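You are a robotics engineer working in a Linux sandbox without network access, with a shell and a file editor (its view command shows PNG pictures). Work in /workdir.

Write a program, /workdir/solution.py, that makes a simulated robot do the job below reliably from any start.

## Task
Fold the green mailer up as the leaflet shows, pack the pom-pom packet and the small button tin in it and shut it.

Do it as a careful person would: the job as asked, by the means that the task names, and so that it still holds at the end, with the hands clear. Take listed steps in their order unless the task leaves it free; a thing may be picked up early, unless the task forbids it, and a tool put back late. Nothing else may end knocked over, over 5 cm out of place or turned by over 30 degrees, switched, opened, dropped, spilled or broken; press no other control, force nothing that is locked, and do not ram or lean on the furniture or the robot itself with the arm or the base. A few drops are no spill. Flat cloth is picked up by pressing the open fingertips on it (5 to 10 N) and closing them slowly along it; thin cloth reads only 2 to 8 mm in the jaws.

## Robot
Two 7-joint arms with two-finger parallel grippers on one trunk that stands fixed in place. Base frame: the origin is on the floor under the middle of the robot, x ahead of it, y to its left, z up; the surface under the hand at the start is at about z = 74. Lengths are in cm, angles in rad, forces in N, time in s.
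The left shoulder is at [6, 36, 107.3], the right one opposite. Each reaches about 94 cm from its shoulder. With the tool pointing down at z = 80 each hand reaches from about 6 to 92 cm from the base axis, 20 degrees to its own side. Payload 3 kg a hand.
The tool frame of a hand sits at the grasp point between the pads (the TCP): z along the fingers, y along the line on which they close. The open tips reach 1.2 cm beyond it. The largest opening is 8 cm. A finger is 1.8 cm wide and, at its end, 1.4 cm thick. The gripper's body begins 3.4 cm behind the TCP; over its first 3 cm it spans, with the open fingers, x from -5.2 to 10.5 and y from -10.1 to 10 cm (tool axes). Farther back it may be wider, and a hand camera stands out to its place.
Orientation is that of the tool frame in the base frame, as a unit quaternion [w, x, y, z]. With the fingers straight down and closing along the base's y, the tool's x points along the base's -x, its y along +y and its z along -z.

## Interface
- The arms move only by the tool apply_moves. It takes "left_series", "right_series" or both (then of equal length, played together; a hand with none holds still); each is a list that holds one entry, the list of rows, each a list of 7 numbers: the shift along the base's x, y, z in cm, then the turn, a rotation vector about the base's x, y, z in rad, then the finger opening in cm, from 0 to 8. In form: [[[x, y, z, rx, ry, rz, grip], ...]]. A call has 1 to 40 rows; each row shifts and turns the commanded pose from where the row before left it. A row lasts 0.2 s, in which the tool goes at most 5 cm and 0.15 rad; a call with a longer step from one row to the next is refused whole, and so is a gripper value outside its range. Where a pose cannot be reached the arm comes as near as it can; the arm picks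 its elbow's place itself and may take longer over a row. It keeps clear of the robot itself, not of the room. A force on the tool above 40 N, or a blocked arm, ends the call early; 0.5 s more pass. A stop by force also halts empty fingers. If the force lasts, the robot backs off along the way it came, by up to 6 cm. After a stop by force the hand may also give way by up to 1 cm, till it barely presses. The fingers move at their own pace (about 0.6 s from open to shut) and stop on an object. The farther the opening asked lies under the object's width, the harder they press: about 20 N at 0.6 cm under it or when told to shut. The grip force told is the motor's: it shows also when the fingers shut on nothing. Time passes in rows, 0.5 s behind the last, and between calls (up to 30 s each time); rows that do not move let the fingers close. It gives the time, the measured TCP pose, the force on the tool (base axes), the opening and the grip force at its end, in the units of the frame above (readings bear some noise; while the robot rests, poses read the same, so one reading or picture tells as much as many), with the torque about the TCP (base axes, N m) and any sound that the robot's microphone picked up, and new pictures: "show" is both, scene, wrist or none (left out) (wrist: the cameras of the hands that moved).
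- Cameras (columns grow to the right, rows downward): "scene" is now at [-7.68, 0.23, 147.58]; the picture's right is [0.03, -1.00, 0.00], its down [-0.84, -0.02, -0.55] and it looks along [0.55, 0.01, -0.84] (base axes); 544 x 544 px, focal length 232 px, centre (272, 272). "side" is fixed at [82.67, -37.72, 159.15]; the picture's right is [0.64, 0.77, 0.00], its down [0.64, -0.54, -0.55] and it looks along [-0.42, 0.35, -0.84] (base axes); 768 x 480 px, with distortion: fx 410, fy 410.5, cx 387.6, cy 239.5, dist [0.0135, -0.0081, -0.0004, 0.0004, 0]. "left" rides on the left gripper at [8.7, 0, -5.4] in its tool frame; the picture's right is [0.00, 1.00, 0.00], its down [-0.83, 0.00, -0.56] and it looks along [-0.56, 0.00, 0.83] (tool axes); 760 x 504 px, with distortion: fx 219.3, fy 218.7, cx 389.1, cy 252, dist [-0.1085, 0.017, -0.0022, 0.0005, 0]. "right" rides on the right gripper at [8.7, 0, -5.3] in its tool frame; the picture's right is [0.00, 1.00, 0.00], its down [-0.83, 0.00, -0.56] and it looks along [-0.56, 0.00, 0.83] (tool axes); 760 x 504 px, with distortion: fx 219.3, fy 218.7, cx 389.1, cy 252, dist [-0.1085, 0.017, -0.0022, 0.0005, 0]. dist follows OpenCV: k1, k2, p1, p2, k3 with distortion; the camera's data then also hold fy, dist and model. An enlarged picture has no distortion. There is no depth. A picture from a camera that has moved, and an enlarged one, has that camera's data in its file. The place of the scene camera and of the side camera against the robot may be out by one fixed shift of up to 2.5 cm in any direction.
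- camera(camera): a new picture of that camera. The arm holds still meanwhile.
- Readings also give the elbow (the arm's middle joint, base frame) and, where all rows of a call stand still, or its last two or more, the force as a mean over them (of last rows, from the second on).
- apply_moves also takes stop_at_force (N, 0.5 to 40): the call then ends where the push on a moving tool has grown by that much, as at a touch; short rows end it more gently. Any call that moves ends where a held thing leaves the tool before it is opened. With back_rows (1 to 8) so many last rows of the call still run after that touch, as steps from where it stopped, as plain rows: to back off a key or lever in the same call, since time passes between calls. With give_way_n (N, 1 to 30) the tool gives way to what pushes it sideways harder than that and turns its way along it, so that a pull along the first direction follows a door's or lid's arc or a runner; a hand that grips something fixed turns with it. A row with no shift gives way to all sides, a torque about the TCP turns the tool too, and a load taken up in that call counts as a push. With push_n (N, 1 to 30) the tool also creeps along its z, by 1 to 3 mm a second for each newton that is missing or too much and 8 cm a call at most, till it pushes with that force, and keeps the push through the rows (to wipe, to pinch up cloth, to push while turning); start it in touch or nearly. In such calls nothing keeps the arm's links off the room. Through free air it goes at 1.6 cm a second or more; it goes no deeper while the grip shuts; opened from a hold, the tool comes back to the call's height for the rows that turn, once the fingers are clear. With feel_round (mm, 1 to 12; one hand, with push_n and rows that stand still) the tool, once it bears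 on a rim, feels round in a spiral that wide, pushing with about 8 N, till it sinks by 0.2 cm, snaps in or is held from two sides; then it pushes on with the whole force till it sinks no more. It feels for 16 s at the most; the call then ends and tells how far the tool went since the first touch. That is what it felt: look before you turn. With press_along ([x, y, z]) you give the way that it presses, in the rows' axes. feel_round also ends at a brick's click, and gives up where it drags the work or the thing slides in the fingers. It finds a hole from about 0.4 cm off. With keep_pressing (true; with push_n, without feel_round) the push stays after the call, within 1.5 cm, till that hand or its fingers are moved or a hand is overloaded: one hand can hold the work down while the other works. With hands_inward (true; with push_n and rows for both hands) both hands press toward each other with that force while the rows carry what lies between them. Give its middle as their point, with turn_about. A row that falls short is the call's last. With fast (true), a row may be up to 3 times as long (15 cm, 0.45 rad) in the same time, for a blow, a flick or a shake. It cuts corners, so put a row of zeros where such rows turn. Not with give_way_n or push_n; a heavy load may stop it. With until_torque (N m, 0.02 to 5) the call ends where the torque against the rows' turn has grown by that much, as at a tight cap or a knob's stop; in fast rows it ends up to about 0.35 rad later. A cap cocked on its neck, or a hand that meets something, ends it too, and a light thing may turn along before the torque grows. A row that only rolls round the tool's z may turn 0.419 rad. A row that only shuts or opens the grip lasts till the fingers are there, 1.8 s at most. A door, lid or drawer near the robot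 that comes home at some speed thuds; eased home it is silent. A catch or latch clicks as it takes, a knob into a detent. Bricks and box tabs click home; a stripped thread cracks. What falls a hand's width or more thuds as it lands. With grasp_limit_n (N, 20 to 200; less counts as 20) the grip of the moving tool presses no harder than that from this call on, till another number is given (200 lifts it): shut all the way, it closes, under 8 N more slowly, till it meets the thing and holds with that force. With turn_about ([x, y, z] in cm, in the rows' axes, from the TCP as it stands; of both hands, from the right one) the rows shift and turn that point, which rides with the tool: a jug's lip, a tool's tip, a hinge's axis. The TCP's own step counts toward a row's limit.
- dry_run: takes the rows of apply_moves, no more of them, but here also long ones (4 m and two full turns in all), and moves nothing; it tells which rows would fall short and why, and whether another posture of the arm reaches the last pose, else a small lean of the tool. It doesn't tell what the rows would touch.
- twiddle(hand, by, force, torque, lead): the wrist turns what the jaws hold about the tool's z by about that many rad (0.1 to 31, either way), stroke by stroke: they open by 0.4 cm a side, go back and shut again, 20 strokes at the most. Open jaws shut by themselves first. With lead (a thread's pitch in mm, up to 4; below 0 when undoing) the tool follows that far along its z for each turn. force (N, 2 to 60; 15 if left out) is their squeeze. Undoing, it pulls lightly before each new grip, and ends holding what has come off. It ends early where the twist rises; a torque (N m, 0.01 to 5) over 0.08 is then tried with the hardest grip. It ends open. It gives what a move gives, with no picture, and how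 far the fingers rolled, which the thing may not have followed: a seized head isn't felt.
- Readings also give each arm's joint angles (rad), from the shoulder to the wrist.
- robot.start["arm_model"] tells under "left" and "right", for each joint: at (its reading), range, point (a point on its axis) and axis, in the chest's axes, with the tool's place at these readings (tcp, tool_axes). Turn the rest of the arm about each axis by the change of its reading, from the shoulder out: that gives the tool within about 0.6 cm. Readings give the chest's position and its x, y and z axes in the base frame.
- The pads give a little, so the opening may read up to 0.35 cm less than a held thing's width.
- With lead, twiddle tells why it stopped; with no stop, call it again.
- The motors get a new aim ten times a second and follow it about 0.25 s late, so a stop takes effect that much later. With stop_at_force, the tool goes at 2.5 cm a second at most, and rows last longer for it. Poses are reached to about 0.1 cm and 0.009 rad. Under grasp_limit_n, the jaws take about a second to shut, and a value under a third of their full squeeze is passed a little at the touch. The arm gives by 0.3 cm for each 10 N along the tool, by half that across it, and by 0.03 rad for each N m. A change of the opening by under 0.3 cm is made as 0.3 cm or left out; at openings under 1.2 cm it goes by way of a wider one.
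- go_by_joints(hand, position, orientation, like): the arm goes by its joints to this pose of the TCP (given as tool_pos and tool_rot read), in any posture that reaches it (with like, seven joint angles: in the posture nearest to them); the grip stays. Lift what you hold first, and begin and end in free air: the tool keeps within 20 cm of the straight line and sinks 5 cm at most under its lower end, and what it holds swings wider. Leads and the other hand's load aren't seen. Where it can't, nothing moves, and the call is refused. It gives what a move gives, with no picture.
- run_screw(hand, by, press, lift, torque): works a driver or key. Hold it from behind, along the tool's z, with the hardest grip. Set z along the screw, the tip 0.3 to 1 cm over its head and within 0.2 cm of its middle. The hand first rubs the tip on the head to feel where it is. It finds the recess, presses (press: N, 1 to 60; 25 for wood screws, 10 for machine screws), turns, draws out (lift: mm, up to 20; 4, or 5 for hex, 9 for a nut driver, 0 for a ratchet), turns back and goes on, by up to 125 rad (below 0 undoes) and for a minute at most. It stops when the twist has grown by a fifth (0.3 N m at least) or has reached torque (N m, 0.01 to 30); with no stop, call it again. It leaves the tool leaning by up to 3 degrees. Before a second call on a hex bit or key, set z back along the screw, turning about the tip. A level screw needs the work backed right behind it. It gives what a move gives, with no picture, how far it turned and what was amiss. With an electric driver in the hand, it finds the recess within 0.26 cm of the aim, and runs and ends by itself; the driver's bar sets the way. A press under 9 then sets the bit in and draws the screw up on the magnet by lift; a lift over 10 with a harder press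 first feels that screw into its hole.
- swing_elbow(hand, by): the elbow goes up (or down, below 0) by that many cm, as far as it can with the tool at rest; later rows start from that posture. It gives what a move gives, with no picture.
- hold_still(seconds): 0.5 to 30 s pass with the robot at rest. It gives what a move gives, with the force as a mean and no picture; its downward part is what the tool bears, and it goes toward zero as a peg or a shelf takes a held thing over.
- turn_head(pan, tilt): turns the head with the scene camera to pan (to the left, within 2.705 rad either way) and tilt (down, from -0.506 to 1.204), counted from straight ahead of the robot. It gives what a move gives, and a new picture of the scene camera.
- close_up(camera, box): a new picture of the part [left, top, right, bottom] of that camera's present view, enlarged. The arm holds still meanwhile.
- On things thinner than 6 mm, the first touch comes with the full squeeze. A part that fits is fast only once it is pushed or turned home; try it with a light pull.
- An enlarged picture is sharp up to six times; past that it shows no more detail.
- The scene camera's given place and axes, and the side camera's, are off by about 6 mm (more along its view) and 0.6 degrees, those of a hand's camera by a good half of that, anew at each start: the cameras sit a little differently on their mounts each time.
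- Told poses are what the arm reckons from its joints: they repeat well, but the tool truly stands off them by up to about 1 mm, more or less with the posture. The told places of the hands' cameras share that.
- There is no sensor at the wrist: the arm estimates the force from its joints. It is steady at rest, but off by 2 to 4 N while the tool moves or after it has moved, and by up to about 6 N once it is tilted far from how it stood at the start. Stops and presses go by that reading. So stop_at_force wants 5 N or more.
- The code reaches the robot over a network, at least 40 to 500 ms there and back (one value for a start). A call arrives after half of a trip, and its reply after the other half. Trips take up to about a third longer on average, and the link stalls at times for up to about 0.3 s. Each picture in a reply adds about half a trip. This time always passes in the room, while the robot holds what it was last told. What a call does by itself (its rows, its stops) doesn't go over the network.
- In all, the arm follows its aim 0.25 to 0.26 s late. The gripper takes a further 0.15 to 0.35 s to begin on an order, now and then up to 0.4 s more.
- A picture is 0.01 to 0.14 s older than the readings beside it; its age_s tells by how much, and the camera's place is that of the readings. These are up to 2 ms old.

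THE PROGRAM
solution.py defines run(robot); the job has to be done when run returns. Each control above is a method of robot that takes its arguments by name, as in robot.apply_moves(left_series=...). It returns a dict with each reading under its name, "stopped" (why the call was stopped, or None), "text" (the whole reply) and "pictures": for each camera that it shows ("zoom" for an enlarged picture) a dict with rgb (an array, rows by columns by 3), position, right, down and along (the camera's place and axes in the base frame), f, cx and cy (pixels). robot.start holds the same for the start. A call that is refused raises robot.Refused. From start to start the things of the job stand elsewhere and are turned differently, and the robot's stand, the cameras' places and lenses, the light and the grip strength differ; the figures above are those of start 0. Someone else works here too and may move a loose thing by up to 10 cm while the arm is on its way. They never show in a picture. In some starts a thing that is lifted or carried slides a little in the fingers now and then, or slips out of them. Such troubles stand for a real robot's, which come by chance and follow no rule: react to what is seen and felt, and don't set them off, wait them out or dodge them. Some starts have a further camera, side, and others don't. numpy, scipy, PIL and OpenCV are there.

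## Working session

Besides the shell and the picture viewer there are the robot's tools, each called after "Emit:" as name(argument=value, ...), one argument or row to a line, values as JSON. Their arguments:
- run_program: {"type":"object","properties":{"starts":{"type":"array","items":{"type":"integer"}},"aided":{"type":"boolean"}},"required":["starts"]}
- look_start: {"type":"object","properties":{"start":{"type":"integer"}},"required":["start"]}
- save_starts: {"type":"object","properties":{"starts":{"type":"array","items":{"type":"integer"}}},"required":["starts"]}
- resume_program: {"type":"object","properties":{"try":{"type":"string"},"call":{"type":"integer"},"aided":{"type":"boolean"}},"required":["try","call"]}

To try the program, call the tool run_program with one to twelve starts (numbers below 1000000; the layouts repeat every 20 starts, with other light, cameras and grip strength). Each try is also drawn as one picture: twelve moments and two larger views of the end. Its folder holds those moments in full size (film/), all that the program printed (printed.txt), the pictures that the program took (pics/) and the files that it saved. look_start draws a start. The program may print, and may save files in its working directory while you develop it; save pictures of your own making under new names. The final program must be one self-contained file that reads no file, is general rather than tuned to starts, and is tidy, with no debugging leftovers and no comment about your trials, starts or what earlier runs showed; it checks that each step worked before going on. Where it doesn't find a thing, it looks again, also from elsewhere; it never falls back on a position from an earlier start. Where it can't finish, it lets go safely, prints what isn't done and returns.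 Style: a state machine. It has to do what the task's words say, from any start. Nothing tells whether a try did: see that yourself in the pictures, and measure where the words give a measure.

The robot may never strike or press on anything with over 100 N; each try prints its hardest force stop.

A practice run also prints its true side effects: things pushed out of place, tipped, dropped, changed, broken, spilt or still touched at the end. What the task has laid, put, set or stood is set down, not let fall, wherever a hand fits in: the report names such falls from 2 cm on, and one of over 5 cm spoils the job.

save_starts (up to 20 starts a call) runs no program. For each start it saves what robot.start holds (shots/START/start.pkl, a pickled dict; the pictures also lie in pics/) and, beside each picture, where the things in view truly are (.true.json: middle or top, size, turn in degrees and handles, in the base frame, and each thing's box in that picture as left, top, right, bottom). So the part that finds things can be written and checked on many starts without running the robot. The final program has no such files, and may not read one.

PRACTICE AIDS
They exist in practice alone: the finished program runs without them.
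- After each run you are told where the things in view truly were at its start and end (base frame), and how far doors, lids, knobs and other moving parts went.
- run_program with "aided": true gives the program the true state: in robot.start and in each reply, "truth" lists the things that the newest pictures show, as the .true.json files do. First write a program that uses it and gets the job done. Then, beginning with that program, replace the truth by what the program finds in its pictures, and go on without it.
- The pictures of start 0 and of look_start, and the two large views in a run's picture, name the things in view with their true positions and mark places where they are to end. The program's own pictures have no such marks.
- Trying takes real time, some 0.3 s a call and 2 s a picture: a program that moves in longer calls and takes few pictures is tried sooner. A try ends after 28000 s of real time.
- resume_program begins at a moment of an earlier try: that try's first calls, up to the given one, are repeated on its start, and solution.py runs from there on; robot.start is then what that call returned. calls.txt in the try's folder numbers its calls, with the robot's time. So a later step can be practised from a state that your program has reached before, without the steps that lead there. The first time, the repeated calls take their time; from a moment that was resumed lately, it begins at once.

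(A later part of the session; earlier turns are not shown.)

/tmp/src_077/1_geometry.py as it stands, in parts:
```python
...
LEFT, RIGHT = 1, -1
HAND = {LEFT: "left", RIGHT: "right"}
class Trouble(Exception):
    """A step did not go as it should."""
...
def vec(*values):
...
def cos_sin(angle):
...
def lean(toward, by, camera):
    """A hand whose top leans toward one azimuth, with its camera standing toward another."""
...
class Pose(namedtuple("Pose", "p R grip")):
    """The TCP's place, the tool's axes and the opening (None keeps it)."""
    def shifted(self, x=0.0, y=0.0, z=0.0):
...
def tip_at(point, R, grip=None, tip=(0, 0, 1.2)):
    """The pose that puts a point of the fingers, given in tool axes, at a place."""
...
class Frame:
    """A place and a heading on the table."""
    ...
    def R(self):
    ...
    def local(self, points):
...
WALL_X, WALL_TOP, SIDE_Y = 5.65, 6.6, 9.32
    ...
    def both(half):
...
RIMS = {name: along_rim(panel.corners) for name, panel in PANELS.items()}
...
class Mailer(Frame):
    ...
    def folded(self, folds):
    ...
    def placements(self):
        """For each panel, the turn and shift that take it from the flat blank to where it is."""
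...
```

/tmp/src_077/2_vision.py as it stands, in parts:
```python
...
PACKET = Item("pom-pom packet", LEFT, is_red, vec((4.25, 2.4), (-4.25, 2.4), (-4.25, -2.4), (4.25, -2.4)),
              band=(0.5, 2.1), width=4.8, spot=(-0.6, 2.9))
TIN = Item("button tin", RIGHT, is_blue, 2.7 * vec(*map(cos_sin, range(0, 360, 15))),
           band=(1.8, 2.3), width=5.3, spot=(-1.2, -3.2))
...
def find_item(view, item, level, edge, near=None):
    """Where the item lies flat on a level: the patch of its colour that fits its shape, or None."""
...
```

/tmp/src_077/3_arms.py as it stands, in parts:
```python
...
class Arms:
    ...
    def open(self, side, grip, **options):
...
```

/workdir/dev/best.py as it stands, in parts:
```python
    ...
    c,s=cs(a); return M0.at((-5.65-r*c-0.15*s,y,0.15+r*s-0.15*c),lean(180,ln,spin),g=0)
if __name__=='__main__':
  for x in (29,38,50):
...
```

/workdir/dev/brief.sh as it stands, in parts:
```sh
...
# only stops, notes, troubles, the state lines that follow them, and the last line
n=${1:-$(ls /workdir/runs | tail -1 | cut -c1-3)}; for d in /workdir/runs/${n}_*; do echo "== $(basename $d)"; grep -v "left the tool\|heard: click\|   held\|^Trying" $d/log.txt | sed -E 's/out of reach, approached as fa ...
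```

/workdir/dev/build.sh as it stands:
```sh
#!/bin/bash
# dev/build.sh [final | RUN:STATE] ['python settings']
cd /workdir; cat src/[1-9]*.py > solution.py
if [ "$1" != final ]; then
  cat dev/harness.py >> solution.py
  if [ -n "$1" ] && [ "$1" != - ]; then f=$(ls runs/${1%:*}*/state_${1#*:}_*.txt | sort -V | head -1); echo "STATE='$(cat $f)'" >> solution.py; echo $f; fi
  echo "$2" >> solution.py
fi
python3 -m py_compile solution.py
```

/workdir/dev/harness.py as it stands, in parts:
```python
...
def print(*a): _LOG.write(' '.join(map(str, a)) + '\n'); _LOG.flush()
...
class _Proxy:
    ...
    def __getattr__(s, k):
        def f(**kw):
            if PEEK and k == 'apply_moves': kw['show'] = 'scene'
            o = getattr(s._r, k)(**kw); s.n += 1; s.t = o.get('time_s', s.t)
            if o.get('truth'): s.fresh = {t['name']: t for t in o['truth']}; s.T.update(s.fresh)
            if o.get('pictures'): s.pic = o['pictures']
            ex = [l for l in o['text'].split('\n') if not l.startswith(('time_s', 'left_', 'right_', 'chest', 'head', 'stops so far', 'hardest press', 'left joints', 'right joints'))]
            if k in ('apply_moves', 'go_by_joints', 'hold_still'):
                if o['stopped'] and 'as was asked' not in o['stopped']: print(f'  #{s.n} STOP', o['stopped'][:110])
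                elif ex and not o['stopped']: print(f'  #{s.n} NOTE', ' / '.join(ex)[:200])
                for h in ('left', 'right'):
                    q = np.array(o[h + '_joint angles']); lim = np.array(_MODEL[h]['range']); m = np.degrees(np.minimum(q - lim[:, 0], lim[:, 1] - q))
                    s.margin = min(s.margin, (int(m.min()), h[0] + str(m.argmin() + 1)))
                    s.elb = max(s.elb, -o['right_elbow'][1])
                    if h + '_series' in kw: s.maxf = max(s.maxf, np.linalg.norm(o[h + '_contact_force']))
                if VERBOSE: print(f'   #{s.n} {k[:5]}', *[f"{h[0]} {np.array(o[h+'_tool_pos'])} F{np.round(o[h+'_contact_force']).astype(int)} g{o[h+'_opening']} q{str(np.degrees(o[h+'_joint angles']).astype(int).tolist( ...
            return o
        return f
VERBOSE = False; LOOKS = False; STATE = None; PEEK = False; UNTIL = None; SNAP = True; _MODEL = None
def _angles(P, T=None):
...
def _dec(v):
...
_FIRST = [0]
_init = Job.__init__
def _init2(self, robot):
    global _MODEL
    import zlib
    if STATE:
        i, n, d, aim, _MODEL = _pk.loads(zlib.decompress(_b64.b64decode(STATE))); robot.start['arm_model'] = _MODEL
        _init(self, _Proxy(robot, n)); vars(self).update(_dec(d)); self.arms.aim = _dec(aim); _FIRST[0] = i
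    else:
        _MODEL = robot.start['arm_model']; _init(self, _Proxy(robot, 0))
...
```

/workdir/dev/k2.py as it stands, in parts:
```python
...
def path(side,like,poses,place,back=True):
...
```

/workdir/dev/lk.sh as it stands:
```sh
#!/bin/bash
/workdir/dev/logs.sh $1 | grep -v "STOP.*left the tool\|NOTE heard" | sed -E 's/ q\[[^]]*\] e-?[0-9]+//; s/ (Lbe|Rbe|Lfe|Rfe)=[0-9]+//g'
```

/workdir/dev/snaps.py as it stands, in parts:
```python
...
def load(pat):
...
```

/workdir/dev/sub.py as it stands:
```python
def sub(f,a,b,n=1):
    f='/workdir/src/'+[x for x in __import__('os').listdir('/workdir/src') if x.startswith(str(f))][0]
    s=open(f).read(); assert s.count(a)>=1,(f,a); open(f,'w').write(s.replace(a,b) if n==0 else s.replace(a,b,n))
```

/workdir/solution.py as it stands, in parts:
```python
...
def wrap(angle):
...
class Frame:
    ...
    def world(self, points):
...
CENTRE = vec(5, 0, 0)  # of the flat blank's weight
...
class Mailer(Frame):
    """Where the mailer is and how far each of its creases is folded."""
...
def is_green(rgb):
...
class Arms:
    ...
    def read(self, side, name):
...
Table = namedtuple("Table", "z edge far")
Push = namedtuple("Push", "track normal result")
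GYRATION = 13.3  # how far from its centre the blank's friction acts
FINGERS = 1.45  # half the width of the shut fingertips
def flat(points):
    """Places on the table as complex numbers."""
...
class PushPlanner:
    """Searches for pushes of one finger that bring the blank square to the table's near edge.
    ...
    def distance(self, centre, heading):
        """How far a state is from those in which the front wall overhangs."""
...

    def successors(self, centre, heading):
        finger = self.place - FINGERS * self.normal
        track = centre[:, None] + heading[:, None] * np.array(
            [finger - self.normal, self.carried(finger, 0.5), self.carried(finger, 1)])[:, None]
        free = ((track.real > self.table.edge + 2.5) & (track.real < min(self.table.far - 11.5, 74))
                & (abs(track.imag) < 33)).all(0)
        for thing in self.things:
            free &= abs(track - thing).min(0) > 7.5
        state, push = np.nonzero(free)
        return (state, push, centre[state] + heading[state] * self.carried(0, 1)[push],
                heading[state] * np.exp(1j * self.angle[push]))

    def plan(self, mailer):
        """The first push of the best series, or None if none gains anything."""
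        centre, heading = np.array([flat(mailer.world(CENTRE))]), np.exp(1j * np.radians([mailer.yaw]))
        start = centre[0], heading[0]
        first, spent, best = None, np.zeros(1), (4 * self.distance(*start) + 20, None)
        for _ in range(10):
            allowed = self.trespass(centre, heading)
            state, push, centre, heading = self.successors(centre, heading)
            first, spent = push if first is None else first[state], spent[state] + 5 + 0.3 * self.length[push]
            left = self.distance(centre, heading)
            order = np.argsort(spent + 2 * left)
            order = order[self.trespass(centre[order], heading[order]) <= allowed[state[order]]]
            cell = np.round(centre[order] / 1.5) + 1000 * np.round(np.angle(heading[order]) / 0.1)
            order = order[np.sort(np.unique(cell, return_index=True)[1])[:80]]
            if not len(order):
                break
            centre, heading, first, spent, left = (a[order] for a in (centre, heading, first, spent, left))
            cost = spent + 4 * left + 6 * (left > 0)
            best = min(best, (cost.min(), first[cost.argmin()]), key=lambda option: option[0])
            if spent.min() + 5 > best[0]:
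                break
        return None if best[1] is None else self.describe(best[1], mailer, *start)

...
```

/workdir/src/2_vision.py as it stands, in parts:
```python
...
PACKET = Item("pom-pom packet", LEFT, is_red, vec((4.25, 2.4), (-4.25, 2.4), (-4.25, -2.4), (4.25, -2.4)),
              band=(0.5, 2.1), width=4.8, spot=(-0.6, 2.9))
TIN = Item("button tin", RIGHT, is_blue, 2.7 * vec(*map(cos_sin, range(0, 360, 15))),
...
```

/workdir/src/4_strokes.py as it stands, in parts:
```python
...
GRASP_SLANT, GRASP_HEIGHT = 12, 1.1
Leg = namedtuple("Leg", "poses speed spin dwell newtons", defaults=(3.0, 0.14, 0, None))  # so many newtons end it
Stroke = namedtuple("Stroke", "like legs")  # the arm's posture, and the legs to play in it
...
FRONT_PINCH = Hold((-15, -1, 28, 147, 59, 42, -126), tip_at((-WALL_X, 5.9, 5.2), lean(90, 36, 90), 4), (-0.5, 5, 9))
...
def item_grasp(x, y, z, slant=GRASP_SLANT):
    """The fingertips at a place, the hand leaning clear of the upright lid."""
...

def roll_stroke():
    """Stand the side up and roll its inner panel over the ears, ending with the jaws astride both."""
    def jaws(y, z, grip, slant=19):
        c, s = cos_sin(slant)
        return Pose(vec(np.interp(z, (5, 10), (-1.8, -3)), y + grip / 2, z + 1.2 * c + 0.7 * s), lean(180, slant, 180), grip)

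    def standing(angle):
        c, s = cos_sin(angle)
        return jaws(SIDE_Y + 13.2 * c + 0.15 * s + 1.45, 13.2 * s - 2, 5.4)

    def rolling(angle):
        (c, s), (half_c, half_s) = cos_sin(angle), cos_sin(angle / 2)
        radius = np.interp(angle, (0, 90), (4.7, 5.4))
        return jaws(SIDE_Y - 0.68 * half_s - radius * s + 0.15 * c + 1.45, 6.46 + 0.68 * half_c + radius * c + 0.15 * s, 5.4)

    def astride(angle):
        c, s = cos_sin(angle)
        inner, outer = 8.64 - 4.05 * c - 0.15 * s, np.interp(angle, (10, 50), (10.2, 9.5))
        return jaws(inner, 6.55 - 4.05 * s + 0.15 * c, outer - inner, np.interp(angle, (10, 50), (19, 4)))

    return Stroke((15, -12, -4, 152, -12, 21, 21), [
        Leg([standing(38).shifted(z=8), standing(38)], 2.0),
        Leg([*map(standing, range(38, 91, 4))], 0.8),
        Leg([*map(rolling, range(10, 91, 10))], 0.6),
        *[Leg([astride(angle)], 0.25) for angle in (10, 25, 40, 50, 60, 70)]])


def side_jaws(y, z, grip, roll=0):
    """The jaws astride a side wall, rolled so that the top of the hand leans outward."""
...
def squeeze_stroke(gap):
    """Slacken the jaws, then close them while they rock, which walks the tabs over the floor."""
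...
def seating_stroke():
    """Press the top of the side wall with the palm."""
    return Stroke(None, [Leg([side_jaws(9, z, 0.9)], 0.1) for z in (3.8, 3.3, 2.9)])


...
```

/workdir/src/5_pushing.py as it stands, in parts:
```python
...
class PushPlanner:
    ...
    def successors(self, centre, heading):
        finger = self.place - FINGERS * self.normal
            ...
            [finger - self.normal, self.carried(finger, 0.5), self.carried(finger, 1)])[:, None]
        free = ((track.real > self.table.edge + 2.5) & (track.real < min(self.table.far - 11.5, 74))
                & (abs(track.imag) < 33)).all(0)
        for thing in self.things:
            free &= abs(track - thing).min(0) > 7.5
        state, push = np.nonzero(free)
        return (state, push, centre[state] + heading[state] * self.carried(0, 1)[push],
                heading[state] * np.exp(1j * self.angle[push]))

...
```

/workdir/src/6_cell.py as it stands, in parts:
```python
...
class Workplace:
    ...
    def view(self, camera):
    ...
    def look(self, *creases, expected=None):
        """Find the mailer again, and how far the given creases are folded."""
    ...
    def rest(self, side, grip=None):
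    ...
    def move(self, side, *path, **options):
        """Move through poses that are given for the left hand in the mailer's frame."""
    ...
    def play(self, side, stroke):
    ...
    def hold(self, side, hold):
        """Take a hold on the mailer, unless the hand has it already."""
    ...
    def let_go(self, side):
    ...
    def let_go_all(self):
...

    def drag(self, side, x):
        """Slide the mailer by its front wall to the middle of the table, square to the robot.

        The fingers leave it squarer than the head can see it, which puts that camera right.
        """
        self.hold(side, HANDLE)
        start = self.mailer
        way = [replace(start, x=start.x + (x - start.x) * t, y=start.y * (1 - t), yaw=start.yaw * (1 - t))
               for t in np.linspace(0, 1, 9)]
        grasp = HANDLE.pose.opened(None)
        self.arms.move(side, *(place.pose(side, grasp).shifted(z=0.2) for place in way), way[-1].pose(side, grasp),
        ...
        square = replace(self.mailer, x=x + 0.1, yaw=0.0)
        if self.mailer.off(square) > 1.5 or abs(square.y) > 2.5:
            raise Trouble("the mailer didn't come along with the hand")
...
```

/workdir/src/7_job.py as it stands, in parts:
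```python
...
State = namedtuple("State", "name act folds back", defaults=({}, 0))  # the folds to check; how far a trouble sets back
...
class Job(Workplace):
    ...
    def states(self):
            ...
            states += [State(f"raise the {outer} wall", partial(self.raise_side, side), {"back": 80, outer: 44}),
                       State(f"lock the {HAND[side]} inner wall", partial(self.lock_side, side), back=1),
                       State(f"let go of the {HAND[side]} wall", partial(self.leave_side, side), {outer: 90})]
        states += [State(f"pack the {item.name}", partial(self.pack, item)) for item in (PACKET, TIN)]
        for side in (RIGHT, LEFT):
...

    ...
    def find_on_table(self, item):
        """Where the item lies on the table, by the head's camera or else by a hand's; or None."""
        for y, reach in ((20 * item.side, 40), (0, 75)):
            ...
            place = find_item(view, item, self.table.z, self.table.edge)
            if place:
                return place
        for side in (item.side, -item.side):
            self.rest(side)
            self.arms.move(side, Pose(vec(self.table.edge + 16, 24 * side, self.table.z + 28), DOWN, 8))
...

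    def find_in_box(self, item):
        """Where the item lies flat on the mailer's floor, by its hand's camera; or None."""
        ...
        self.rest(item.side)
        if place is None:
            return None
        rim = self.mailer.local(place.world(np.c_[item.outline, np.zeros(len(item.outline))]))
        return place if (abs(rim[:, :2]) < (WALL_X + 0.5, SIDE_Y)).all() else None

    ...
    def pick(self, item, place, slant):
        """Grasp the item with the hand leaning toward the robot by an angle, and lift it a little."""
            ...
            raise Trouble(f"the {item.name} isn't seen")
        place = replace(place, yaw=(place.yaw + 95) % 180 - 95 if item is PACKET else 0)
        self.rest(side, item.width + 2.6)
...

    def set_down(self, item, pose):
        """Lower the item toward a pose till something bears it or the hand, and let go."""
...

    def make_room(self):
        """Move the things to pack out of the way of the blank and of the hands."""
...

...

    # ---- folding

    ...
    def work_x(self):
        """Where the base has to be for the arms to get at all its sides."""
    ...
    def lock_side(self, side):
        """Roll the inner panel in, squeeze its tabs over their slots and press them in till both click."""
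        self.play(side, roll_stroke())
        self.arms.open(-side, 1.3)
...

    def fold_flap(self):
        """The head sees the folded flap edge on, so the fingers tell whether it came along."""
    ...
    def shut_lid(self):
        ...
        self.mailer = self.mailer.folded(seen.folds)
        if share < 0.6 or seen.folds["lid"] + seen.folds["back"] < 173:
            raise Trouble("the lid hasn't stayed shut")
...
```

View /workdir/runs/079_start42/film.png

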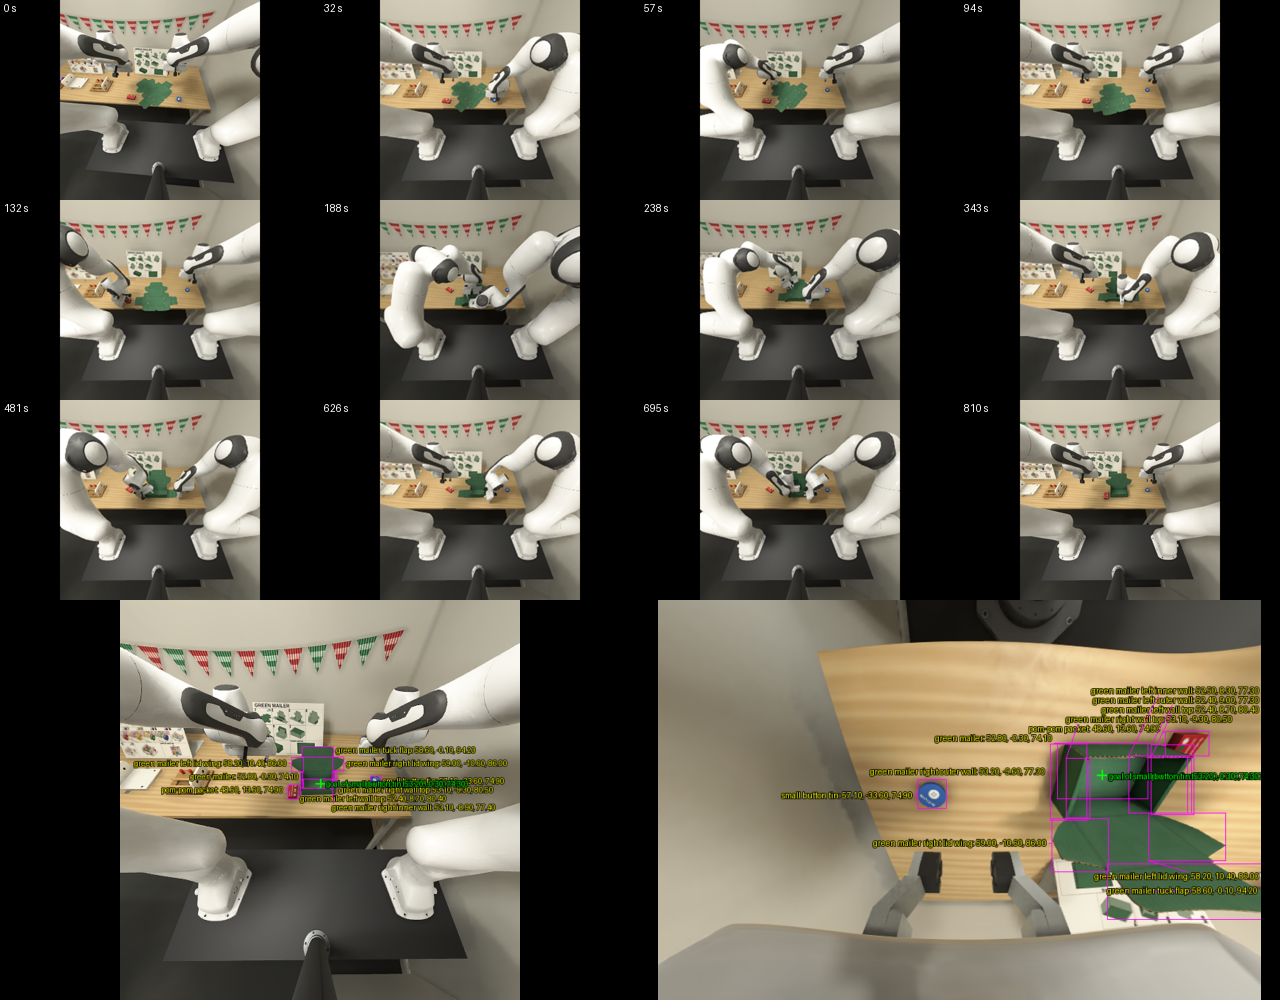

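```bash
cd /workdir; sed -n 318,345p runs/079_start41/calls.txt | awk '{printf "%s %.1f %s | ", $1, $2-p, substr($4,1,5); p=$2}'; echo; grep -n "#3[12][0-9]\|#33" runs/079_start41/log.txt | cut -c1-140; echo; cut -c1-140 runs/079_start47/log.txt | head -9; cat > /tmp/sn2.py <<'E'
import pickle,sys
S=pickle.load(open(sys.argv[1]+'/snaps.pkl','rb'))
for n,pic,mount,m,T,cur in S:
    if cur.startswith('square'): print(n,round(m['x'],1),round(m['y'],1),round(m['yaw'],1),[T[k]['centre'][:2] for k in ('pom-pom packet','small button tin') if k in T])
E
python3 /tmp/sn2.py runs/079_start47
```

```text
318 735.8 go_by | 319 1.9 apply | 320 2.9 apply | 321 6.3 apply | 322 4.4 apply | 323 2.5 apply | 324 1.8 apply | 325 1.8 apply | 326 1.4 apply | 327 2.2 apply | 328 1.1 apply | 329 1.8 apply | 330 1.7 apply | 331 1.8 apply | 332 2.3 apply | 333 1.6 apply | 334 1.8 apply | 335 1.7 apply | 336 1.4 apply | 337 1.9 apply | 338 2.9 apply | 339 3.1 apply | 340 1.8 go_by | 341 1.4 apply | 342 1.7 apply | 343 4.4 go_by | 344 1.2 apply | 345 0.4 close | 
18:  #327 STOP stopped in row 3 (left hand): the held thing left the tool; the commanded pose is now the measured one
19:  #336 STOP stopped in row 3 (left hand): the force on the tool passed its limit at 40 N (the readings are from after the 

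0 [0] find the mailer t=20 F2 e37 m26l4 (49.5,13.1,-71.0) err(0.1,0.1,0.0)  Table(z=74.0, edge=27.79999999999995, far=74.29999999999995)
1 [13] make room for the blank t=70 F3 e37 m25r4 (49.5,13.1,-71.0) err(0.1,0.1,0.0)  
  #139 STOP stopped in row 8 (left hand): the force on the tool passed its limit at 40 N (the readings are from after the 
  #296 STOP stopped in row 9 (left hand): the force on the tool passed its limit at 40 N (the readings are from after the 
2 [52] square the blank to the ta t=523 F4 e35 m4l4 (35.9,3.8,-9.0) err(-0.1,0.2,0.0)  
3 [306] make room for the hands t=523 F0 e0 m999 (35.9,3.8,-9.0) err(-0.1,0.2,0.0)  
4 [308] raise the front wall t=577 F24 e37 m22r4 (36.0,3.8,-8.7) err(0.0,0.2,-0.7) front=87 Lfe=-18 ~88 
5 [331] loosen the back wall t=650 F16 e34 m18r4 (42.4,-0.0,0.5) err(0.0,0.2,0.5) back=27 front=90 Lfe=-18 Rfe=-18 ~27 ~92 
6 [370] raise the back wall t=709 F24 e37 m14l4 (42.1,-0.1,-0.4) err(0.0,0.1,-0.4) back=90 front=80 Lbe=-23 Rbe=-23 Lfe=-18 ~92 ~81 
53 49.5 13.1 -71.0 [[62.8, 33.4], [57.2, -33.3]]
65 50.2 9.5 -65.3 [[62.8, 33.4], [57.2, -33.3]]
76 48.8 14.8 -73.6 [[62.8, 33.4], [57.2, -33.3]]
89 49.8 8.5 -83.4 [[62.8, 33.4], [57.2, -33.3]]
100 50.5 1.4 -66.8 [[62.8, 33.4], [57.2, -33.3]]
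113 51.1 1.8 -62.2 [[62.8, 33.4], [57.2, -33.3]]
124 49.8 6.7 -71.2 [[62.8, 33.4], [57.2, -33.3]]
136 46.6 13.9 -71.8 [[62.8, 33.4], [57.2, -33.3]]
147 48.1 7.8 -63.4 [[62.8, 33.4], [57.2, -33.3]]
160 45.4 16.7 -74.7 [[62.8, 33.4], [57.2, -33.3]]
173 48.4 7.2 -50.7 [[62.8, 33.4], [57.2, -33.3]]
184 48.7 15.1 -83.3 [[62.8, 33.4], [57.2, -33.3]]
194 50.7 1.8 -64.1 [[62.8, 33.4], [57.2, -33.3]]
207 48.7 13.3 -82.4 [[62.8, 33.4], [57.2, -33.3]]
220 48.6 1.7 -89.7 [[62.8, 33.4], [57.2, -33.3]]
233 41.1 10.9 -67.7 [[62.8, 33.4], [57.2, -33.3]]
244 45.2 9.8 -46.4 [[62.8, 33.4], [57.2, -33.3]]
256 45.9 10.8 -38.3 [[62.8, 33.4], [57.2, -33.3]]
269 45.5 11.6 -39.9 [[62.8, 33.4], [57.2, -33.3]]
282 43.5 9.8 -41.5 [[62.8, 33.4], [57.2, -33.3]]
293 38.0 10.0 -18.5 [[62.8, 33.4], [57.2, -33.3]]
306 35.9 3.8 -9.0 [[62.8, 33.4], [57.2, -33.3]]
```

```bash
cd /workdir; cat > /tmp/t47.py <<'E'
import time
exec(open('/workdir/solution.py').read().split('# ======================= dev')[0])
P=PushPlanner(Table(74.0,27.8,74.3),[complex(62.8,33.4),complex(57.2,-33.3)])
print(len(P.place))
seq=[(49.5,13.1,-71.0),(50.2,9.5,-65.3),(48.8,14.8,-73.6),(49.8,8.5,-83.4),(50.5,1.4,-66.8),(51.1,1.8,-62.2),(49.8,6.7,-71.2),(46.6,13.9,-71.8),(48.1,7.8,-63.4),(45.4,16.7,-74.7),(48.4,7.2,-50.7),(48.7,15.1,-83.3),(50.7,1.8,-64.1),(48.7,13.3,-82.4),(48.6,1.7,-89.7),(41.1,10.9,-67.7),(45.2,9.8,-46.4),(45.9,10.8,-38.3),(45.5,11.6,-39.9),(43.5,9.8,-41.5),(38,10,-18.5),(35.9,3.8,-9)]
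for a,b in zip(seq,seq[1:]):
    t=time.time(); p=P.plan(Mailer(a[0],a[1],74,a[2])); r=p.result
    print(a,'->',(round(r.x,1),round(r.y,1),round(r.yaw)),'got',b,np.round(p.track[0]),np.round(p.track[-1]),round(time.time()-t,1))
m=Mailer(49.5,13.1,74,-71)
for i in range(25):
    if P.distance(flat(m.world(CENTRE)),np.exp(1j*np.radians(m.yaw)))<0.8: break
    m=P.plan(m).result; print((round(m.x),round(m.y),round(m.yaw)),end=' ')
E
python3 /tmp/t47.py | sed 's/np.float64//g'
```

```text
882
(49.5, 13.1, -71.0) -> ((49.7), (9.4), -63) got (50.2, 9.5, -65.3) [41. 25.] [40. 19.] 0.2
(50.2, 9.5, -65.3) -> ((48.6), (14.6), -76) got (48.8, 14.8, -73.6) [ 61. -20.] [ 53. -15.] 0.2
(48.8, 14.8, -73.6) -> ((49.9), (8.4), -83) got (49.8, 8.5, -83.4) [52. 31.] [56. 22.] 0.2
(49.8, 8.5, -83.4) -> ((49.0), (1.3), -62) got (50.5, 1.4, -66.8) [41. 22.] [36. 10.] 0.1
(50.5, 1.4, -66.8) -> ((50.4), (0.2), -61) got (51.1, 1.8, -62.2) [32.  2.] [32. -2.] 0.1
(51.1, 1.8, -62.2) -> ((51.1), (1.3), -59) got (49.8, 6.7, -71.2) [31. -0.] [31. -3.] 0.0
(49.8, 6.7, -71.2) -> ((45.8), (17.2), -79) got (46.6, 13.9, -71.8) [ 61. -22.] [ 53. -12.] 0.2
(46.6, 13.9, -71.8) -> ((47.3), (7.4), -61) got (48.1, 7.8, -63.4) [39. 27.] [38. 18.] 0.1
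(48.1, 7.8, -63.4) -> ((45.0), (16.3), -78) got (45.4, 16.7, -74.7) [ 61. -21.] [ 50. -13.] 0.1
(45.4, 16.7, -74.7) -> ((46.6), (6.6), -44) got (48.4, 7.2, -50.7) [35. 29.] [32. 11.] 0.1
(48.4, 7.2, -50.7) -> ((48.3), (13.9), -86) got (48.7, 15.1, -83.3) [ 40. -10.] [32.  6.] 0.1
(48.7, 15.1, -83.3) -> ((49.0), (1.3), -60) got (50.7, 1.8, -64.1) [44. 29.] [40. 11.] 0.1
(50.7, 1.8, -64.1) -> ((48.2), (12.8), -88) got (48.7, 13.3, -82.4) [ 62. -28.] [ 47. -17.] 0.2
(48.7, 13.3, -82.4) -> ((48.3), (1.7), -89) got (48.6, 1.7, -89.7) [51. 28.] [52. 15.] 0.1
(48.6, 1.7, -89.7) -> ((41.8), (11.1), -63) got (41.1, 10.9, -67.7) [ 60. -22.] [62. -4.] 0.1
(41.1, 10.9, -67.7) -> ((44.1), (8.9), -42) got (45.2, 9.8, -46.4) [33. -7.] [ 45. -11.] 0.1
(45.2, 9.8, -46.4) -> ((45.6), (10.3), -37) got (45.9, 10.8, -38.3) [ 55. -16.] [ 60. -12.] 0.0
(45.9, 10.8, -38.3) -> ((45.4), (11.7), -41) got (45.5, 11.6, -39.9) [ 57. -13.] [ 55. -12.] 0.1
(45.5, 11.6, -39.9) -> ((43.3), (9.8), -41) got (43.5, 9.8, -41.5) [63. 19.] [60. 16.] 0.0
(43.5, 9.8, -41.5) -> ((38.4), (9.2), -17) got (38, 10, -18.5) [61. 18.] [50. 25.] 0.0
(38, 10, -18.5) -> ((37.5), (8.6), -17) got (35.9, 3.8, -9) [48. 33.] [47. 31.] 0.0
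(50, 9, -63) (47, 15, -73) (48, 10, -85) (46, 13, -79) (46, 3, -48) (44, 0, -40) (37, -1, -5) 
```

```bash
cd /workdir; for r in 113,125 136,148 293,307; do sed -n ${r}p runs/079_start47/calls.txt | awk '{printf "%s %.1f %s | ", $1, $2-p, substr($4,1,5); p=$2}'; echo; done; grep -h "STOP.*limit" runs/07[3-7]*/log.txt | cut -c1-60 | wc -l; python3 dev/sheet.py 079_start47 'pics/*zoom.png' 8 200 >/dev/null; ls runs/079_start47/pics/*zoom.png | head -32 | xargs -n1 basename | tr '\n' ' '
```

```text
113 172.6 close | 114 2.5 apply | 115 1.8 apply | 116 2.7 apply | 117 1.0 apply | 118 1.0 apply | 119 0.8 apply | 120 4.8 apply | 121 1.0 apply | 122 1.2 apply | 123 1.7 go_by | 124 0.1 close | 125 2.5 apply | 
136 210.6 close | 137 2.2 apply | 138 1.9 apply | 139 2.1 apply | 140 1.1 apply | 141 1.3 apply | 142 0.8 apply | 143 4.8 apply | 144 1.0 apply | 145 1.2 apply | 146 1.7 go_by | 147 0.1 close | 148 2.5 apply | 
293 503.4 close | 294 2.0 apply | 295 1.8 apply | 296 2.4 apply | 297 1.0 apply | 298 1.2 apply | 299 0.8 apply | 300 0.9 apply | 301 0.8 apply | 302 4.8 apply | 303 1.0 apply | 304 1.2 apply | 305 1.3 go_by | 306 0.1 close | 307 0.3 close | 
18
015_zoom.png 017_zoom.png 039_zoom.png 040_zoom.png 063_zoom.png 064_zoom.png 079_zoom.png 093_zoom.png 109_zoom.png 122_zoom.png 138_zoom.png 150_zoom.png 164_zoom.png 177_zoom.png 192_zoom.png 207_zoom.png 219_zoom.png 230_zoom.png 244_zoom.png 258_zoom.png 272_zoom.png 284_zoom.png 297_zoom.png 310_zoom.png 324_zoom.png 336_zoom.png 350_zoom.png 351_zoom.png 352_zoom.png 358_zoom.png 377_zoom.png 381_zoom.png 
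```

```bash
cd /workdir; cat > /tmp/fitG.py <<'E'
import pickle,glob,re
src=open('/workdir/solution.py').read().split('# ======================= dev')[0]
exec(src)
rows=[]
for d in sorted(glob.glob('/workdir/runs/07[69]_*')+glob.glob('/workdir/runs/077_*')):
    try: S=pickle.load(open(d+'/snaps.pkl','rb'))
    except Exception: continue
    log=open(d+'/log.txt').read(); m=re.search(r'edge=([\d.]+), far=([\d.]+)',log)
    if not m: continue
    T=Table(74.0,float(m[1]),float(m[2]))
    dur={int(l.split()[0]):float(l.split()[1]) for l in open(d+'/calls.txt') if l[0].isdigit()}
    S=[s for s in S if s[5].startswith('square')]
    for a,b in zip(S,S[1:]):
        things=[complex(*a[4][k]['centre'][:2]) for k in ('pom-pom packet','small button tin') if k in a[4]]
        P=PushPlanner(T,things); A=Mailer(**a[3]); B=Mailer(**b[3]); p=P.plan(A)
        if p is None: continue
        dc=lambda M:flat(M.world(CENTRE))-flat(A.world(CENTRE))
        if abs(dc(B)-dc(p.result))<2.5 and abs(wrap(B.yaw-p.result.yaw))<9:
            rows.append((wrap(p.result.yaw-A.yaw),wrap(B.yaw-A.yaw),abs(dc(p.result)),(dc(B)/dc(p.result)).real*abs(dc(p.result)),(dc(B)/dc(p.result)).imag*abs(dc(p.result))*np.sign(wrap(p.result.yaw-A.yaw))))
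r=np.array(rows); print(len(r))
print('turn ratio',(r[:,0]@r[:,1])/(r[:,0]@r[:,0]),'resid',np.std(r[:,1]-r[:,0]*(r[:,0]@r[:,1])/(r[:,0]@r[:,0])))
print('travel ratio',(r[:,2]@r[:,3])/(r[:,2]@r[:,2]),np.std(r[:,3]-r[:,2]),'side',r[:,4].mean(),r[:,4].std())
E
python3 /tmp/fitG.py; grep -h "^2 .*square" runs/07[3-9]*/log.txt | awk '{print $8}' | tr '\n' ' '
```

```text
87
turn ratio 0.9061275636385644 resid 1.8360864187917747
travel ratio 1.0325143070569036 0.6977840758973657 side 0.2808544244988273 0.6033946129197195
ta ta ta ta ta ta ta ta ta ta ta ta ta ta ta ta ta ta ta ta ta ta ta ta ta ta ta ta ta ta ta ta 
```

```bash
cd /workdir; cat > /tmp/simpush.py <<'E'
import pickle,glob,re,sys,json
from multiprocessing import Pool
src0=open('/workdir/solution.py').read().split('# ======================= dev')[0]
L={}
for d in sorted(glob.glob('/workdir/runs/0[67]*')):
    try:
        log=open(d+'/log.txt').read(); m=re.search(r'\(([-\d.]+),([-\d.]+),([-\d.]+)\) err.*edge=([\d.]+), far=([\d.]+)',log)
        S=[s for s in pickle.load(open(d+'/snaps.pkl','rb')) if s[5].startswith('square')]
        L[int(d.split('start')[1])%20]=([float(x) for x in m.groups()],[complex(*S[0][4][k]['centre'][:2]) for k in ('pom-pom packet','small button tin') if k in S[0][4]])
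    except Exception: pass
def trial(a):
    G,beam,margin,lay,seed=a
    s=src0.replace('GYRATION = 13.3','GYRATION = %s'%G).replace('[1])[:80]]','[1])[:%d]]'%beam)
    s=s.replace('def successors(self, centre, heading):','def successors(self, centre, heading, spare):').replace('self.successors(centre, heading)','self.successors(centre, heading, 0 if first is None else %s)'%margin)
    s=s.replace('self.table.edge + 2.5)','self.table.edge + 2.5 + spare)').replace('11.5, 74))','11.5, 74) - spare)').replace('< 33)).all','< 33 - spare)).all').replace('> 7.5','> 7.5 + spare')
    g={}; exec(s,g); np=g['np']; rng=np.random.default_rng(seed)
    (x,y,yaw,e,f),things=L[lay]; P=g['PushPlanner'](g['Table'](74,e,f),things); m=g['Mailer'](x,y,74,yaw); flat=g['flat']; C=g['CENTRE']
    k=rng.uniform(0.76,1.0)/(1 if G==13.3 else 0.91)
    for i in range(40):
        c=flat(m.world(C))
        if P.distance(c,np.exp(1j*np.radians(m.yaw)))<0.8: return i
        p=P.plan(m)
        if p is None: return 99
        dy=g['wrap'](p.result.yaw-m.yaw); dc=flat(p.result.world(C))-c
        w=min(1,abs(dc)/6); yaw=g['wrap'](m.yaw+dy*k+rng.normal()*1.5*w); c=c+dc*1.03+complex(*rng.normal(size=2))*0.6*w
        b=c-5*np.exp(1j*np.radians(yaw)); m=g['Mailer'](b.real,b.imag,74,yaw)
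    return 40
if __name__=='__main__':
    import numpy as np
    print(sorted(L))
    with Pool(4) as pool:
        for v in eval(sys.argv[1]):
            r=np.array(pool.map(trial,[(*v,l,s) for l in sorted(L) for s in range(4)])).reshape(-1,4)
            print(v,r.mean().round(1),r.max(1).tolist(),flush=True)
E
nproc; OMP_NUM_THREADS=1 timeout 560 python3 /tmp/simpush.py '[(13.3,80,0),(14.3,80,0),(14.3,80,1.5),(14.3,300,1.5)]'
```

```text
2
[0, 1, 2, 3, 4, 5, 6, 7, 8, 9, 10, 11, 12, 13, 14, 15, 16, 17, 18, 19]
(13.3, 80, 0) 3.7 [4, 1, 5, 5, 10, 2, 5, 20, 4, 2, 6, 2, 1, 4, 2, 3, 5, 3, 3, 7]
(14.3, 80, 0) 3.5 [2, 1, 3, 4, 10, 2, 4, 15, 5, 3, 5, 2, 1, 2, 2, 2, 4, 3, 3, 8]
(14.3, 80, 1.5) 4.0 [3, 1, 3, 6, 8, 2, 4, 26, 4, 3, 5, 2, 1, 2, 3, 2, 4, 3, 4, 8]
(14.3, 300, 1.5) 3.4 [2, 1, 3, 6, 8, 2, 4, 10, 5, 3, 5, 2, 1, 2, 3, 2, 4, 3, 4, 8]
```

```bash
cd /workdir; cat > /tmp/sv.py <<'E'
import glob,cv2,numpy as np
exec(open('/workdir/solution.py').read().split('# ======================= dev')[0])
ims=[]
for s in (47,53):
    f=sorted(glob.glob(f'/workdir/runs/079_start{s}/pics/*right.png'),key=lambda p:int(p.split('/')[-1].split('_')[0]))[-1]
    im=cv2.imread(f); g=is_green(cv2.GaussianBlur(im[...,::-1].astype(np.float32),(0,0),0.7))
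    ims.append(np.vstack([im[::,130:650],np.dstack([g*255]*3).astype(np.uint8)[:,130:650]]))
cv2.imwrite('/tmp/s.png',cv2.resize(np.hstack(ims),None,fx=0.75,fy=0.75))
E
python3 /tmp/sv.py
```

```text
(no output)
```

View /tmp/s.png

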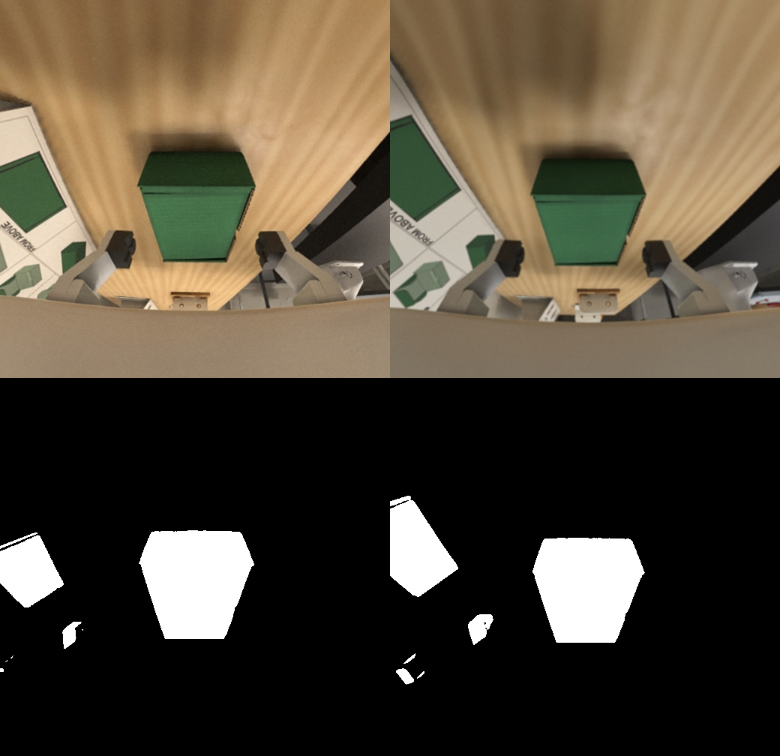

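```bash
cd /workdir; cp -r src /tmp/src_079; cat > /tmp/e.py <<'E'
import sys; sys.path.insert(0,'/workdir/dev')
from sub import sub
# planner
sub(5,'GYRATION = 13.3','GYRATION = 14.3')
sub(5,'[1])[:80]]','[1])[:300]]')
sub(5,'''    def successors(self, centre, heading):
''','''    def successors(self, centre, heading, spare):
        """The pushes for which the hand has room, with some to spare, and the states they lead to."""
''')
sub(5,'''        free = ((track.real > self.table.edge + 2.5) & (track.real < min(self.table.far - 11.5, 74))
                & (abs(track.imag) < 33)).all(0)
        for thing in self.things:
            free &= abs(track - thing).min(0) > 7.5
        state, push = np.nonzero(free)
''','''        room = np.minimum.reduce([track.real - self.table.edge - 2.5, min(self.table.far - 11.5, 74) - track.real,
                                  33 - abs(track.imag), *(abs(track - thing) - 7.5 for thing in self.things)])
        state, push = np.nonzero(room.min(0) > spare)
''')
sub(5,'self.successors(centre, heading)','self.successors(centre, heading, 0 if first is None else 1.5)')
# lock
sub(4,'''def roll_stroke():
    """Stand the side up and roll its inner panel over the ears, ending with the jaws astride both."""
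    def jaws(y, z, grip, slant=19):
        c, s = cos_sin(slant)
        return Pose(vec(np.interp(z, (5, 10), (-1.8, -3)), y + grip / 2, z + 1.2 * c + 0.7 * s), lean(180, slant, 180), grip)

    def standing(angle):
        c, s = cos_sin(angle)
        return jaws(''','''def inner_pad(y, z, grip, slant=19):
    """The jaws across a side, with the tip of the inner pad at a place."""
    c, s = cos_sin(slant)
    x = np.interp(z, (5, 10), (-1.8, -3))
    return Pose(vec(x, y + grip / 2, z + 1.2 * c + 0.7 * s), lean(180, slant, 180), grip)


def astride(angle):
    """One pad on the outer wall, the other on the inner panel, which points down by an angle."""
    c, s = cos_sin(angle)
    inner, outer = 8.64 - 4.05 * c - 0.15 * s, np.interp(angle, (10, 50), (10.2, 9.5))
    pose = inner_pad(inner, 6.55 - 4.05 * s + 0.15 * c, outer - inner, np.interp(angle, (10, 50), (19, 4)))
    return Leg([pose], 0.25)


def roll_stroke():
    """Stand the side up and roll its inner panel over the ears, ending with the jaws astride both."""
    def standing(angle):
        c, s = cos_sin(angle)
        return inner_pad(''')
sub(4,'''        return jaws(SIDE_Y - 0.68 * half_s - radius * s + 0.15 * c + 1.45, 6.46 + 0.68 * half_c + radius * c + 0.15 * s, 5.4)

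    def astride(angle):
        c, s = cos_sin(angle)
        inner, outer = 8.64 - 4.05 * c - 0.15 * s, np.interp(angle, (10, 50), (10.2, 9.5))
        return jaws(inner, 6.55 - 4.05 * s + 0.15 * c, outer - inner, np.interp(angle, (10, 50), (19, 4)))
''','''        y, z = SIDE_Y - 0.68 * half_s - radius * s + 0.15 * c, 6.46 + 0.68 * half_c + radius * c + 0.15 * s
        return inner_pad(y + 1.45, z, 5.4)
''')
sub(4,'''        *[Leg([astride(angle)], 0.25) for angle in (10, 25, 40, 50, 60, 70)]])
''','''        *map(astride, (10, 25, 40, 50, 60, 70))])


def gathering_stroke():
    """Get astride a side again that was rolled in and has sprung open."""
    def outer_pad(y, z, slant, grip):
        return tip_at((-1.8, y, z), lean(90, slant, 180), grip, (0, grip / 2, 1.2))

    start = outer_pad(16, 4, 33, 8)
    return Stroke((0, 25, 20, 135, 75, 40, -55), [
        Leg([start.shifted(z=8), start], 2.0),
        *[Leg([outer_pad(*key)], 0.4, 0.06) for key in ((9.8, 4.4, 33, 8), (9.7, 4.2, 22, 7), (9.7, 4, 10, 5.5))],
        *map(astride, (40, 50, 60, 70))])
''')
sub(4,'''    return Stroke(None, [Leg([side_jaws(9, z, 0.9)], 0.1) for z in (3.8, 3.3, 2.9)])
''','''    return Stroke(None, [Leg([side_jaws(9, 3.8, 0.9)], 0.1), Leg([side_jaws(9, 2.9, 0.9)], 0.06, newtons=24),
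                         Leg([side_jaws(9, 3.8, 0.9)], 0.2)])
''')
sub(7,'''                       State(f"lock the {HAND[side]} inner wall", partial(self.lock_side, side), back=1),
                       State(f"let go of the {HAND[side]} wall", partial(self.leave_side, side), {outer: 90})]
''','''                       State(f"lock the {HAND[side]} inner wall", partial(self.lock_side, side), {outer: 90})]
''')
s=open('/workdir/src/7_job.py').read()
a=s.index('        self.play(side, roll_stroke())'); b=s.index('    def fold_flap')
s=s[:a]+'''        outer, top, inner = (f"{HAND[side]} {part}" for part in ("outer", "top", "inner"))
        if self.mailer.folds[outer] < 80:
            self.arms.clicks = 0
        self.hold(-side, FRONT_PINCH)
        self.play(side, gathering_stroke() if top in self.mailer.folds else roll_stroke())
        self.mailer = self.mailer.folded({top: 55, inner: 62})
        self.arms.open(-side, 1.3)
        for _ in range(10):
            self.play(side, squeeze_stroke(self.arms.read(side, "opening")))
            if self.arms.read(side, "opening") < 1:
                self.play(side, seating_stroke())
            if self.arms.clicks >= 2:
                break
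        else:
            raise Trouble("the tabs didn't click")
        self.mailer = self.mailer.folded({top: 85, inner: 95, "front": 88, "back": 88})
        self.play(side, Stroke(None, [Leg([side_jaws(9.2, 4, 3)], 0.3), Leg([side_jaws(9.2, 13, 3).shifted(-1)])]))
        self.rest(side)
        self.let_go(-side)

'''+s[b:]
# items
a=s.index('    def make_room(self):'); b=s.index('    # ---- folding')
s=s[:a]+'''    def put_aside(self, item):
        """Move the item out of the way of the card and of the hands, if it isn't; gives where it lies."""
        def in_the_way(x, y):
            return abs(y) < 32.5 or x < (self.work_x() + 4.5 if abs(y) < 38 else 47)

        card = flat(np.vstack([RIMS[name][0] @ R.T + t for name, (R, t) in self.mailer.placements().items()]))
        place, y = self.find_on_table(item), 33.5 * item.side
        free = [x for x in np.arange(self.table.edge + 7, min(self.table.far - 8, 70))
                if not in_the_way(x, y) and abs(card - complex(x, y)).min() > 7]
        if in_the_way(place.x, place.y) and free:
            spot = Frame(min(free, key=lambda x: abs(x - place.x)), y, self.table.z, 55 if item is PACKET else 0)
            self.pick(item, place, -18)
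            put = spot.pose(LEFT, item_grasp(0, 0, GRASP_HEIGHT, -18))
            self.arms.move(item.side, put.shifted(z=0.8), speed=1.5, spin=0.1)
            self.set_down(item, put)
            self.rest(item.side)
            place = self.find_on_table(item)
        return place

    def make_room(self):
        self.things = [complex(place.x, place.y) for place in map(self.put_aside, (PACKET, TIN))]

    def fetch(self, item):
        """Pick the item up. If it lies close to the box, the box has to make way first."""
        side, place = item.side, self.find_on_table(item)
        x, y, _ = self.mailer.local((place.x, place.y, 0))
        if abs(x) < WALL_X + 1 and abs(y) < SIDE_Y + 1:
            raise Trouble(f"the {item.name} lies askew in the mailer")
        if abs(y) < 21 or abs(self.mailer.y) > 4:
            self.drag(-side, self.work_x(), side * np.clip(side * place.y - 24, -15, 0))
            self.let_go(-side)
            place = self.put_aside(item)
            self.drag(-side, self.work_x())
            self.let_go(-side)
        self.pick(item, place, GRASP_SLANT)

    def pack(self, item):
        side, (x, y) = item.side, item.spot
        self.let_go_all()
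        self.look()
        if self.troubles[f"pack the {item.name}"] and self.find_in_box(item):
            return
        self.fetch(item)
        self.arms.move(side, self.arms.aim[side].shifted(z=9))
        self.arms.move(side, *(self.mailer.pose(LEFT, item_grasp(*point)) for point in ((-1, 28 * side, 11), (0, y, 10))))
        held = find_item(self.view(HAND[side]), item, self.table.z + 10 - GRASP_HEIGHT, self.table.edge)
        if held is None:
            raise Trouble(f"the {item.name} isn't seen in the fingers")
        x -= np.clip(self.mailer.local((held.x, held.y, 0))[0], -1.5, 1.5)
        self.arms.move(side, *(self.mailer.pose(LEFT, item_grasp(x, y, z)) for z in (9, 3.4)), speed=1)
        self.set_down(item, self.mailer.pose(LEFT, item_grasp(x, y, 1.5)))
        if self.find_in_box(item) is None:
            raise Trouble(f"the {item.name} doesn't lie in the mailer")

'''+s[b:]
open('/workdir/src/7_job.py','w').write(s)
sub(7,"by the head's camera or else by a hand's; or None.","by the head's camera or else by a hand's.")
sub(7,'''            if place:
                return place
        return None
''','''            if place:
                return place
        raise Trouble(f"the {item.name} isn't seen")
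''')
sub(7,'''        if place is None:
            raise Trouble(f"the {item.name} isn't seen")
        place = replace(place, yaw=(place.yaw + 95)''','''        place = replace(place, yaw=(place.yaw + 95)''')
sub(7,'share < 0.6 or seen','share < 0.4 or seen')
sub(2,'spot=(-0.6, 2.9)','spot=(-0.3, 2.9)')
sub(6,'''    def drag(self, side, x):
        """Slide the mailer by its front wall to the middle of the table, square to the robot.
''','''    def drag(self, side, x, y=0.0):
        """Slide the mailer by its front wall to a place, square to the robot.
''')
sub(6,'''        way = [replace(start, x=start.x + (x - start.x) * t, y=start.y * (1 - t), yaw=start.yaw * (1 - t))
               for t in np.linspace(0, 1, 9)]
''','''        way = [replace(start, x=a, y=b, yaw=yaw) for a, b, yaw in np.linspace((start.x, start.y, start.yaw), (x, y, 0), 9)]
''')
sub(6,'abs(square.y) > 2.5','abs(square.y - y) > 2.5')
E
python3 /tmp/e.py; ls runs/079_start42/state_18* runs/079_start41/state_1[56]*
python3 - <<'E'
s=open('/workdir/dev/harness.py').read()
s=s.replace("_init(self, _Proxy(robot, n)); vars(self).update(_dec(d)); self.arms.aim = _dec(aim); _FIRST[0] = i","_init(self, _Proxy(robot, n)); vars(self).update(_dec(d)); self.arms.aim = _dec(aim); _FIRST[0] = i + SHIFT; AFTER(self)")
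s=s.replace("VERBOSE = False;","SHIFT = 0; AFTER = lambda job: None; VERBOSE = False;")
s=s.replace("print(f'  #{s.n} STOP', o['stopped'][:110])","print(f'  #{s.n} STOP', o['stopped'][:110], *([f'{t.name}:{t.lineno}' for t in _tb.extract_stack()[-6:-3]] if 'limit' in o['stopped'] else []))")
open('/workdir/dev/harness.py','w').write(s)
E
sed -i 's/s\/\\(the readings.\*\/\/;*/s\/\\(the readings are from after the stop\\)?;? ?(the)?\/\/;/' dev/brief.sh; grep -o "s/.(the readings.*" dev/brief.sh | cut -c1-80
```

```text
runs/079_start41/state_15_299.txt
runs/079_start41/state_15_345.txt
runs/079_start41/state_15_371.txt
runs/079_start41/state_15_396.txt
runs/079_start41/state_15_421.txt
runs/079_start41/state_16_317.txt
runs/079_start42/state_18_349.txt
runs/079_start42/state_18_375.txt
runs/079_start42/state_18_393.txt
runs/079_start42/state_18_411.txt
s/\(the readings are from after the stop\)?;? ?(the)?//;' | awk '/^[0-9]/{ if(fl
```

```bash
cd /workdir; dev/build.sh 079_start41:15_345 2>/dev/null; cat src/[1-9]*.py dev/harness.py > solution.py; echo "STATE='$(cat runs/079_start41/state_15_345.txt)'" >> solution.py; cat >> solution.py <<'E'
UNTIL=15; VERBOSE=True; LOOKS=True
def AFTER(job):
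    job.mailer=job.mailer.folded({'left top':55,'left inner':62,'left outer':44}); job.look('left outer')
E
python3 -m py_compile solution.py
```

```text
(no output)
```

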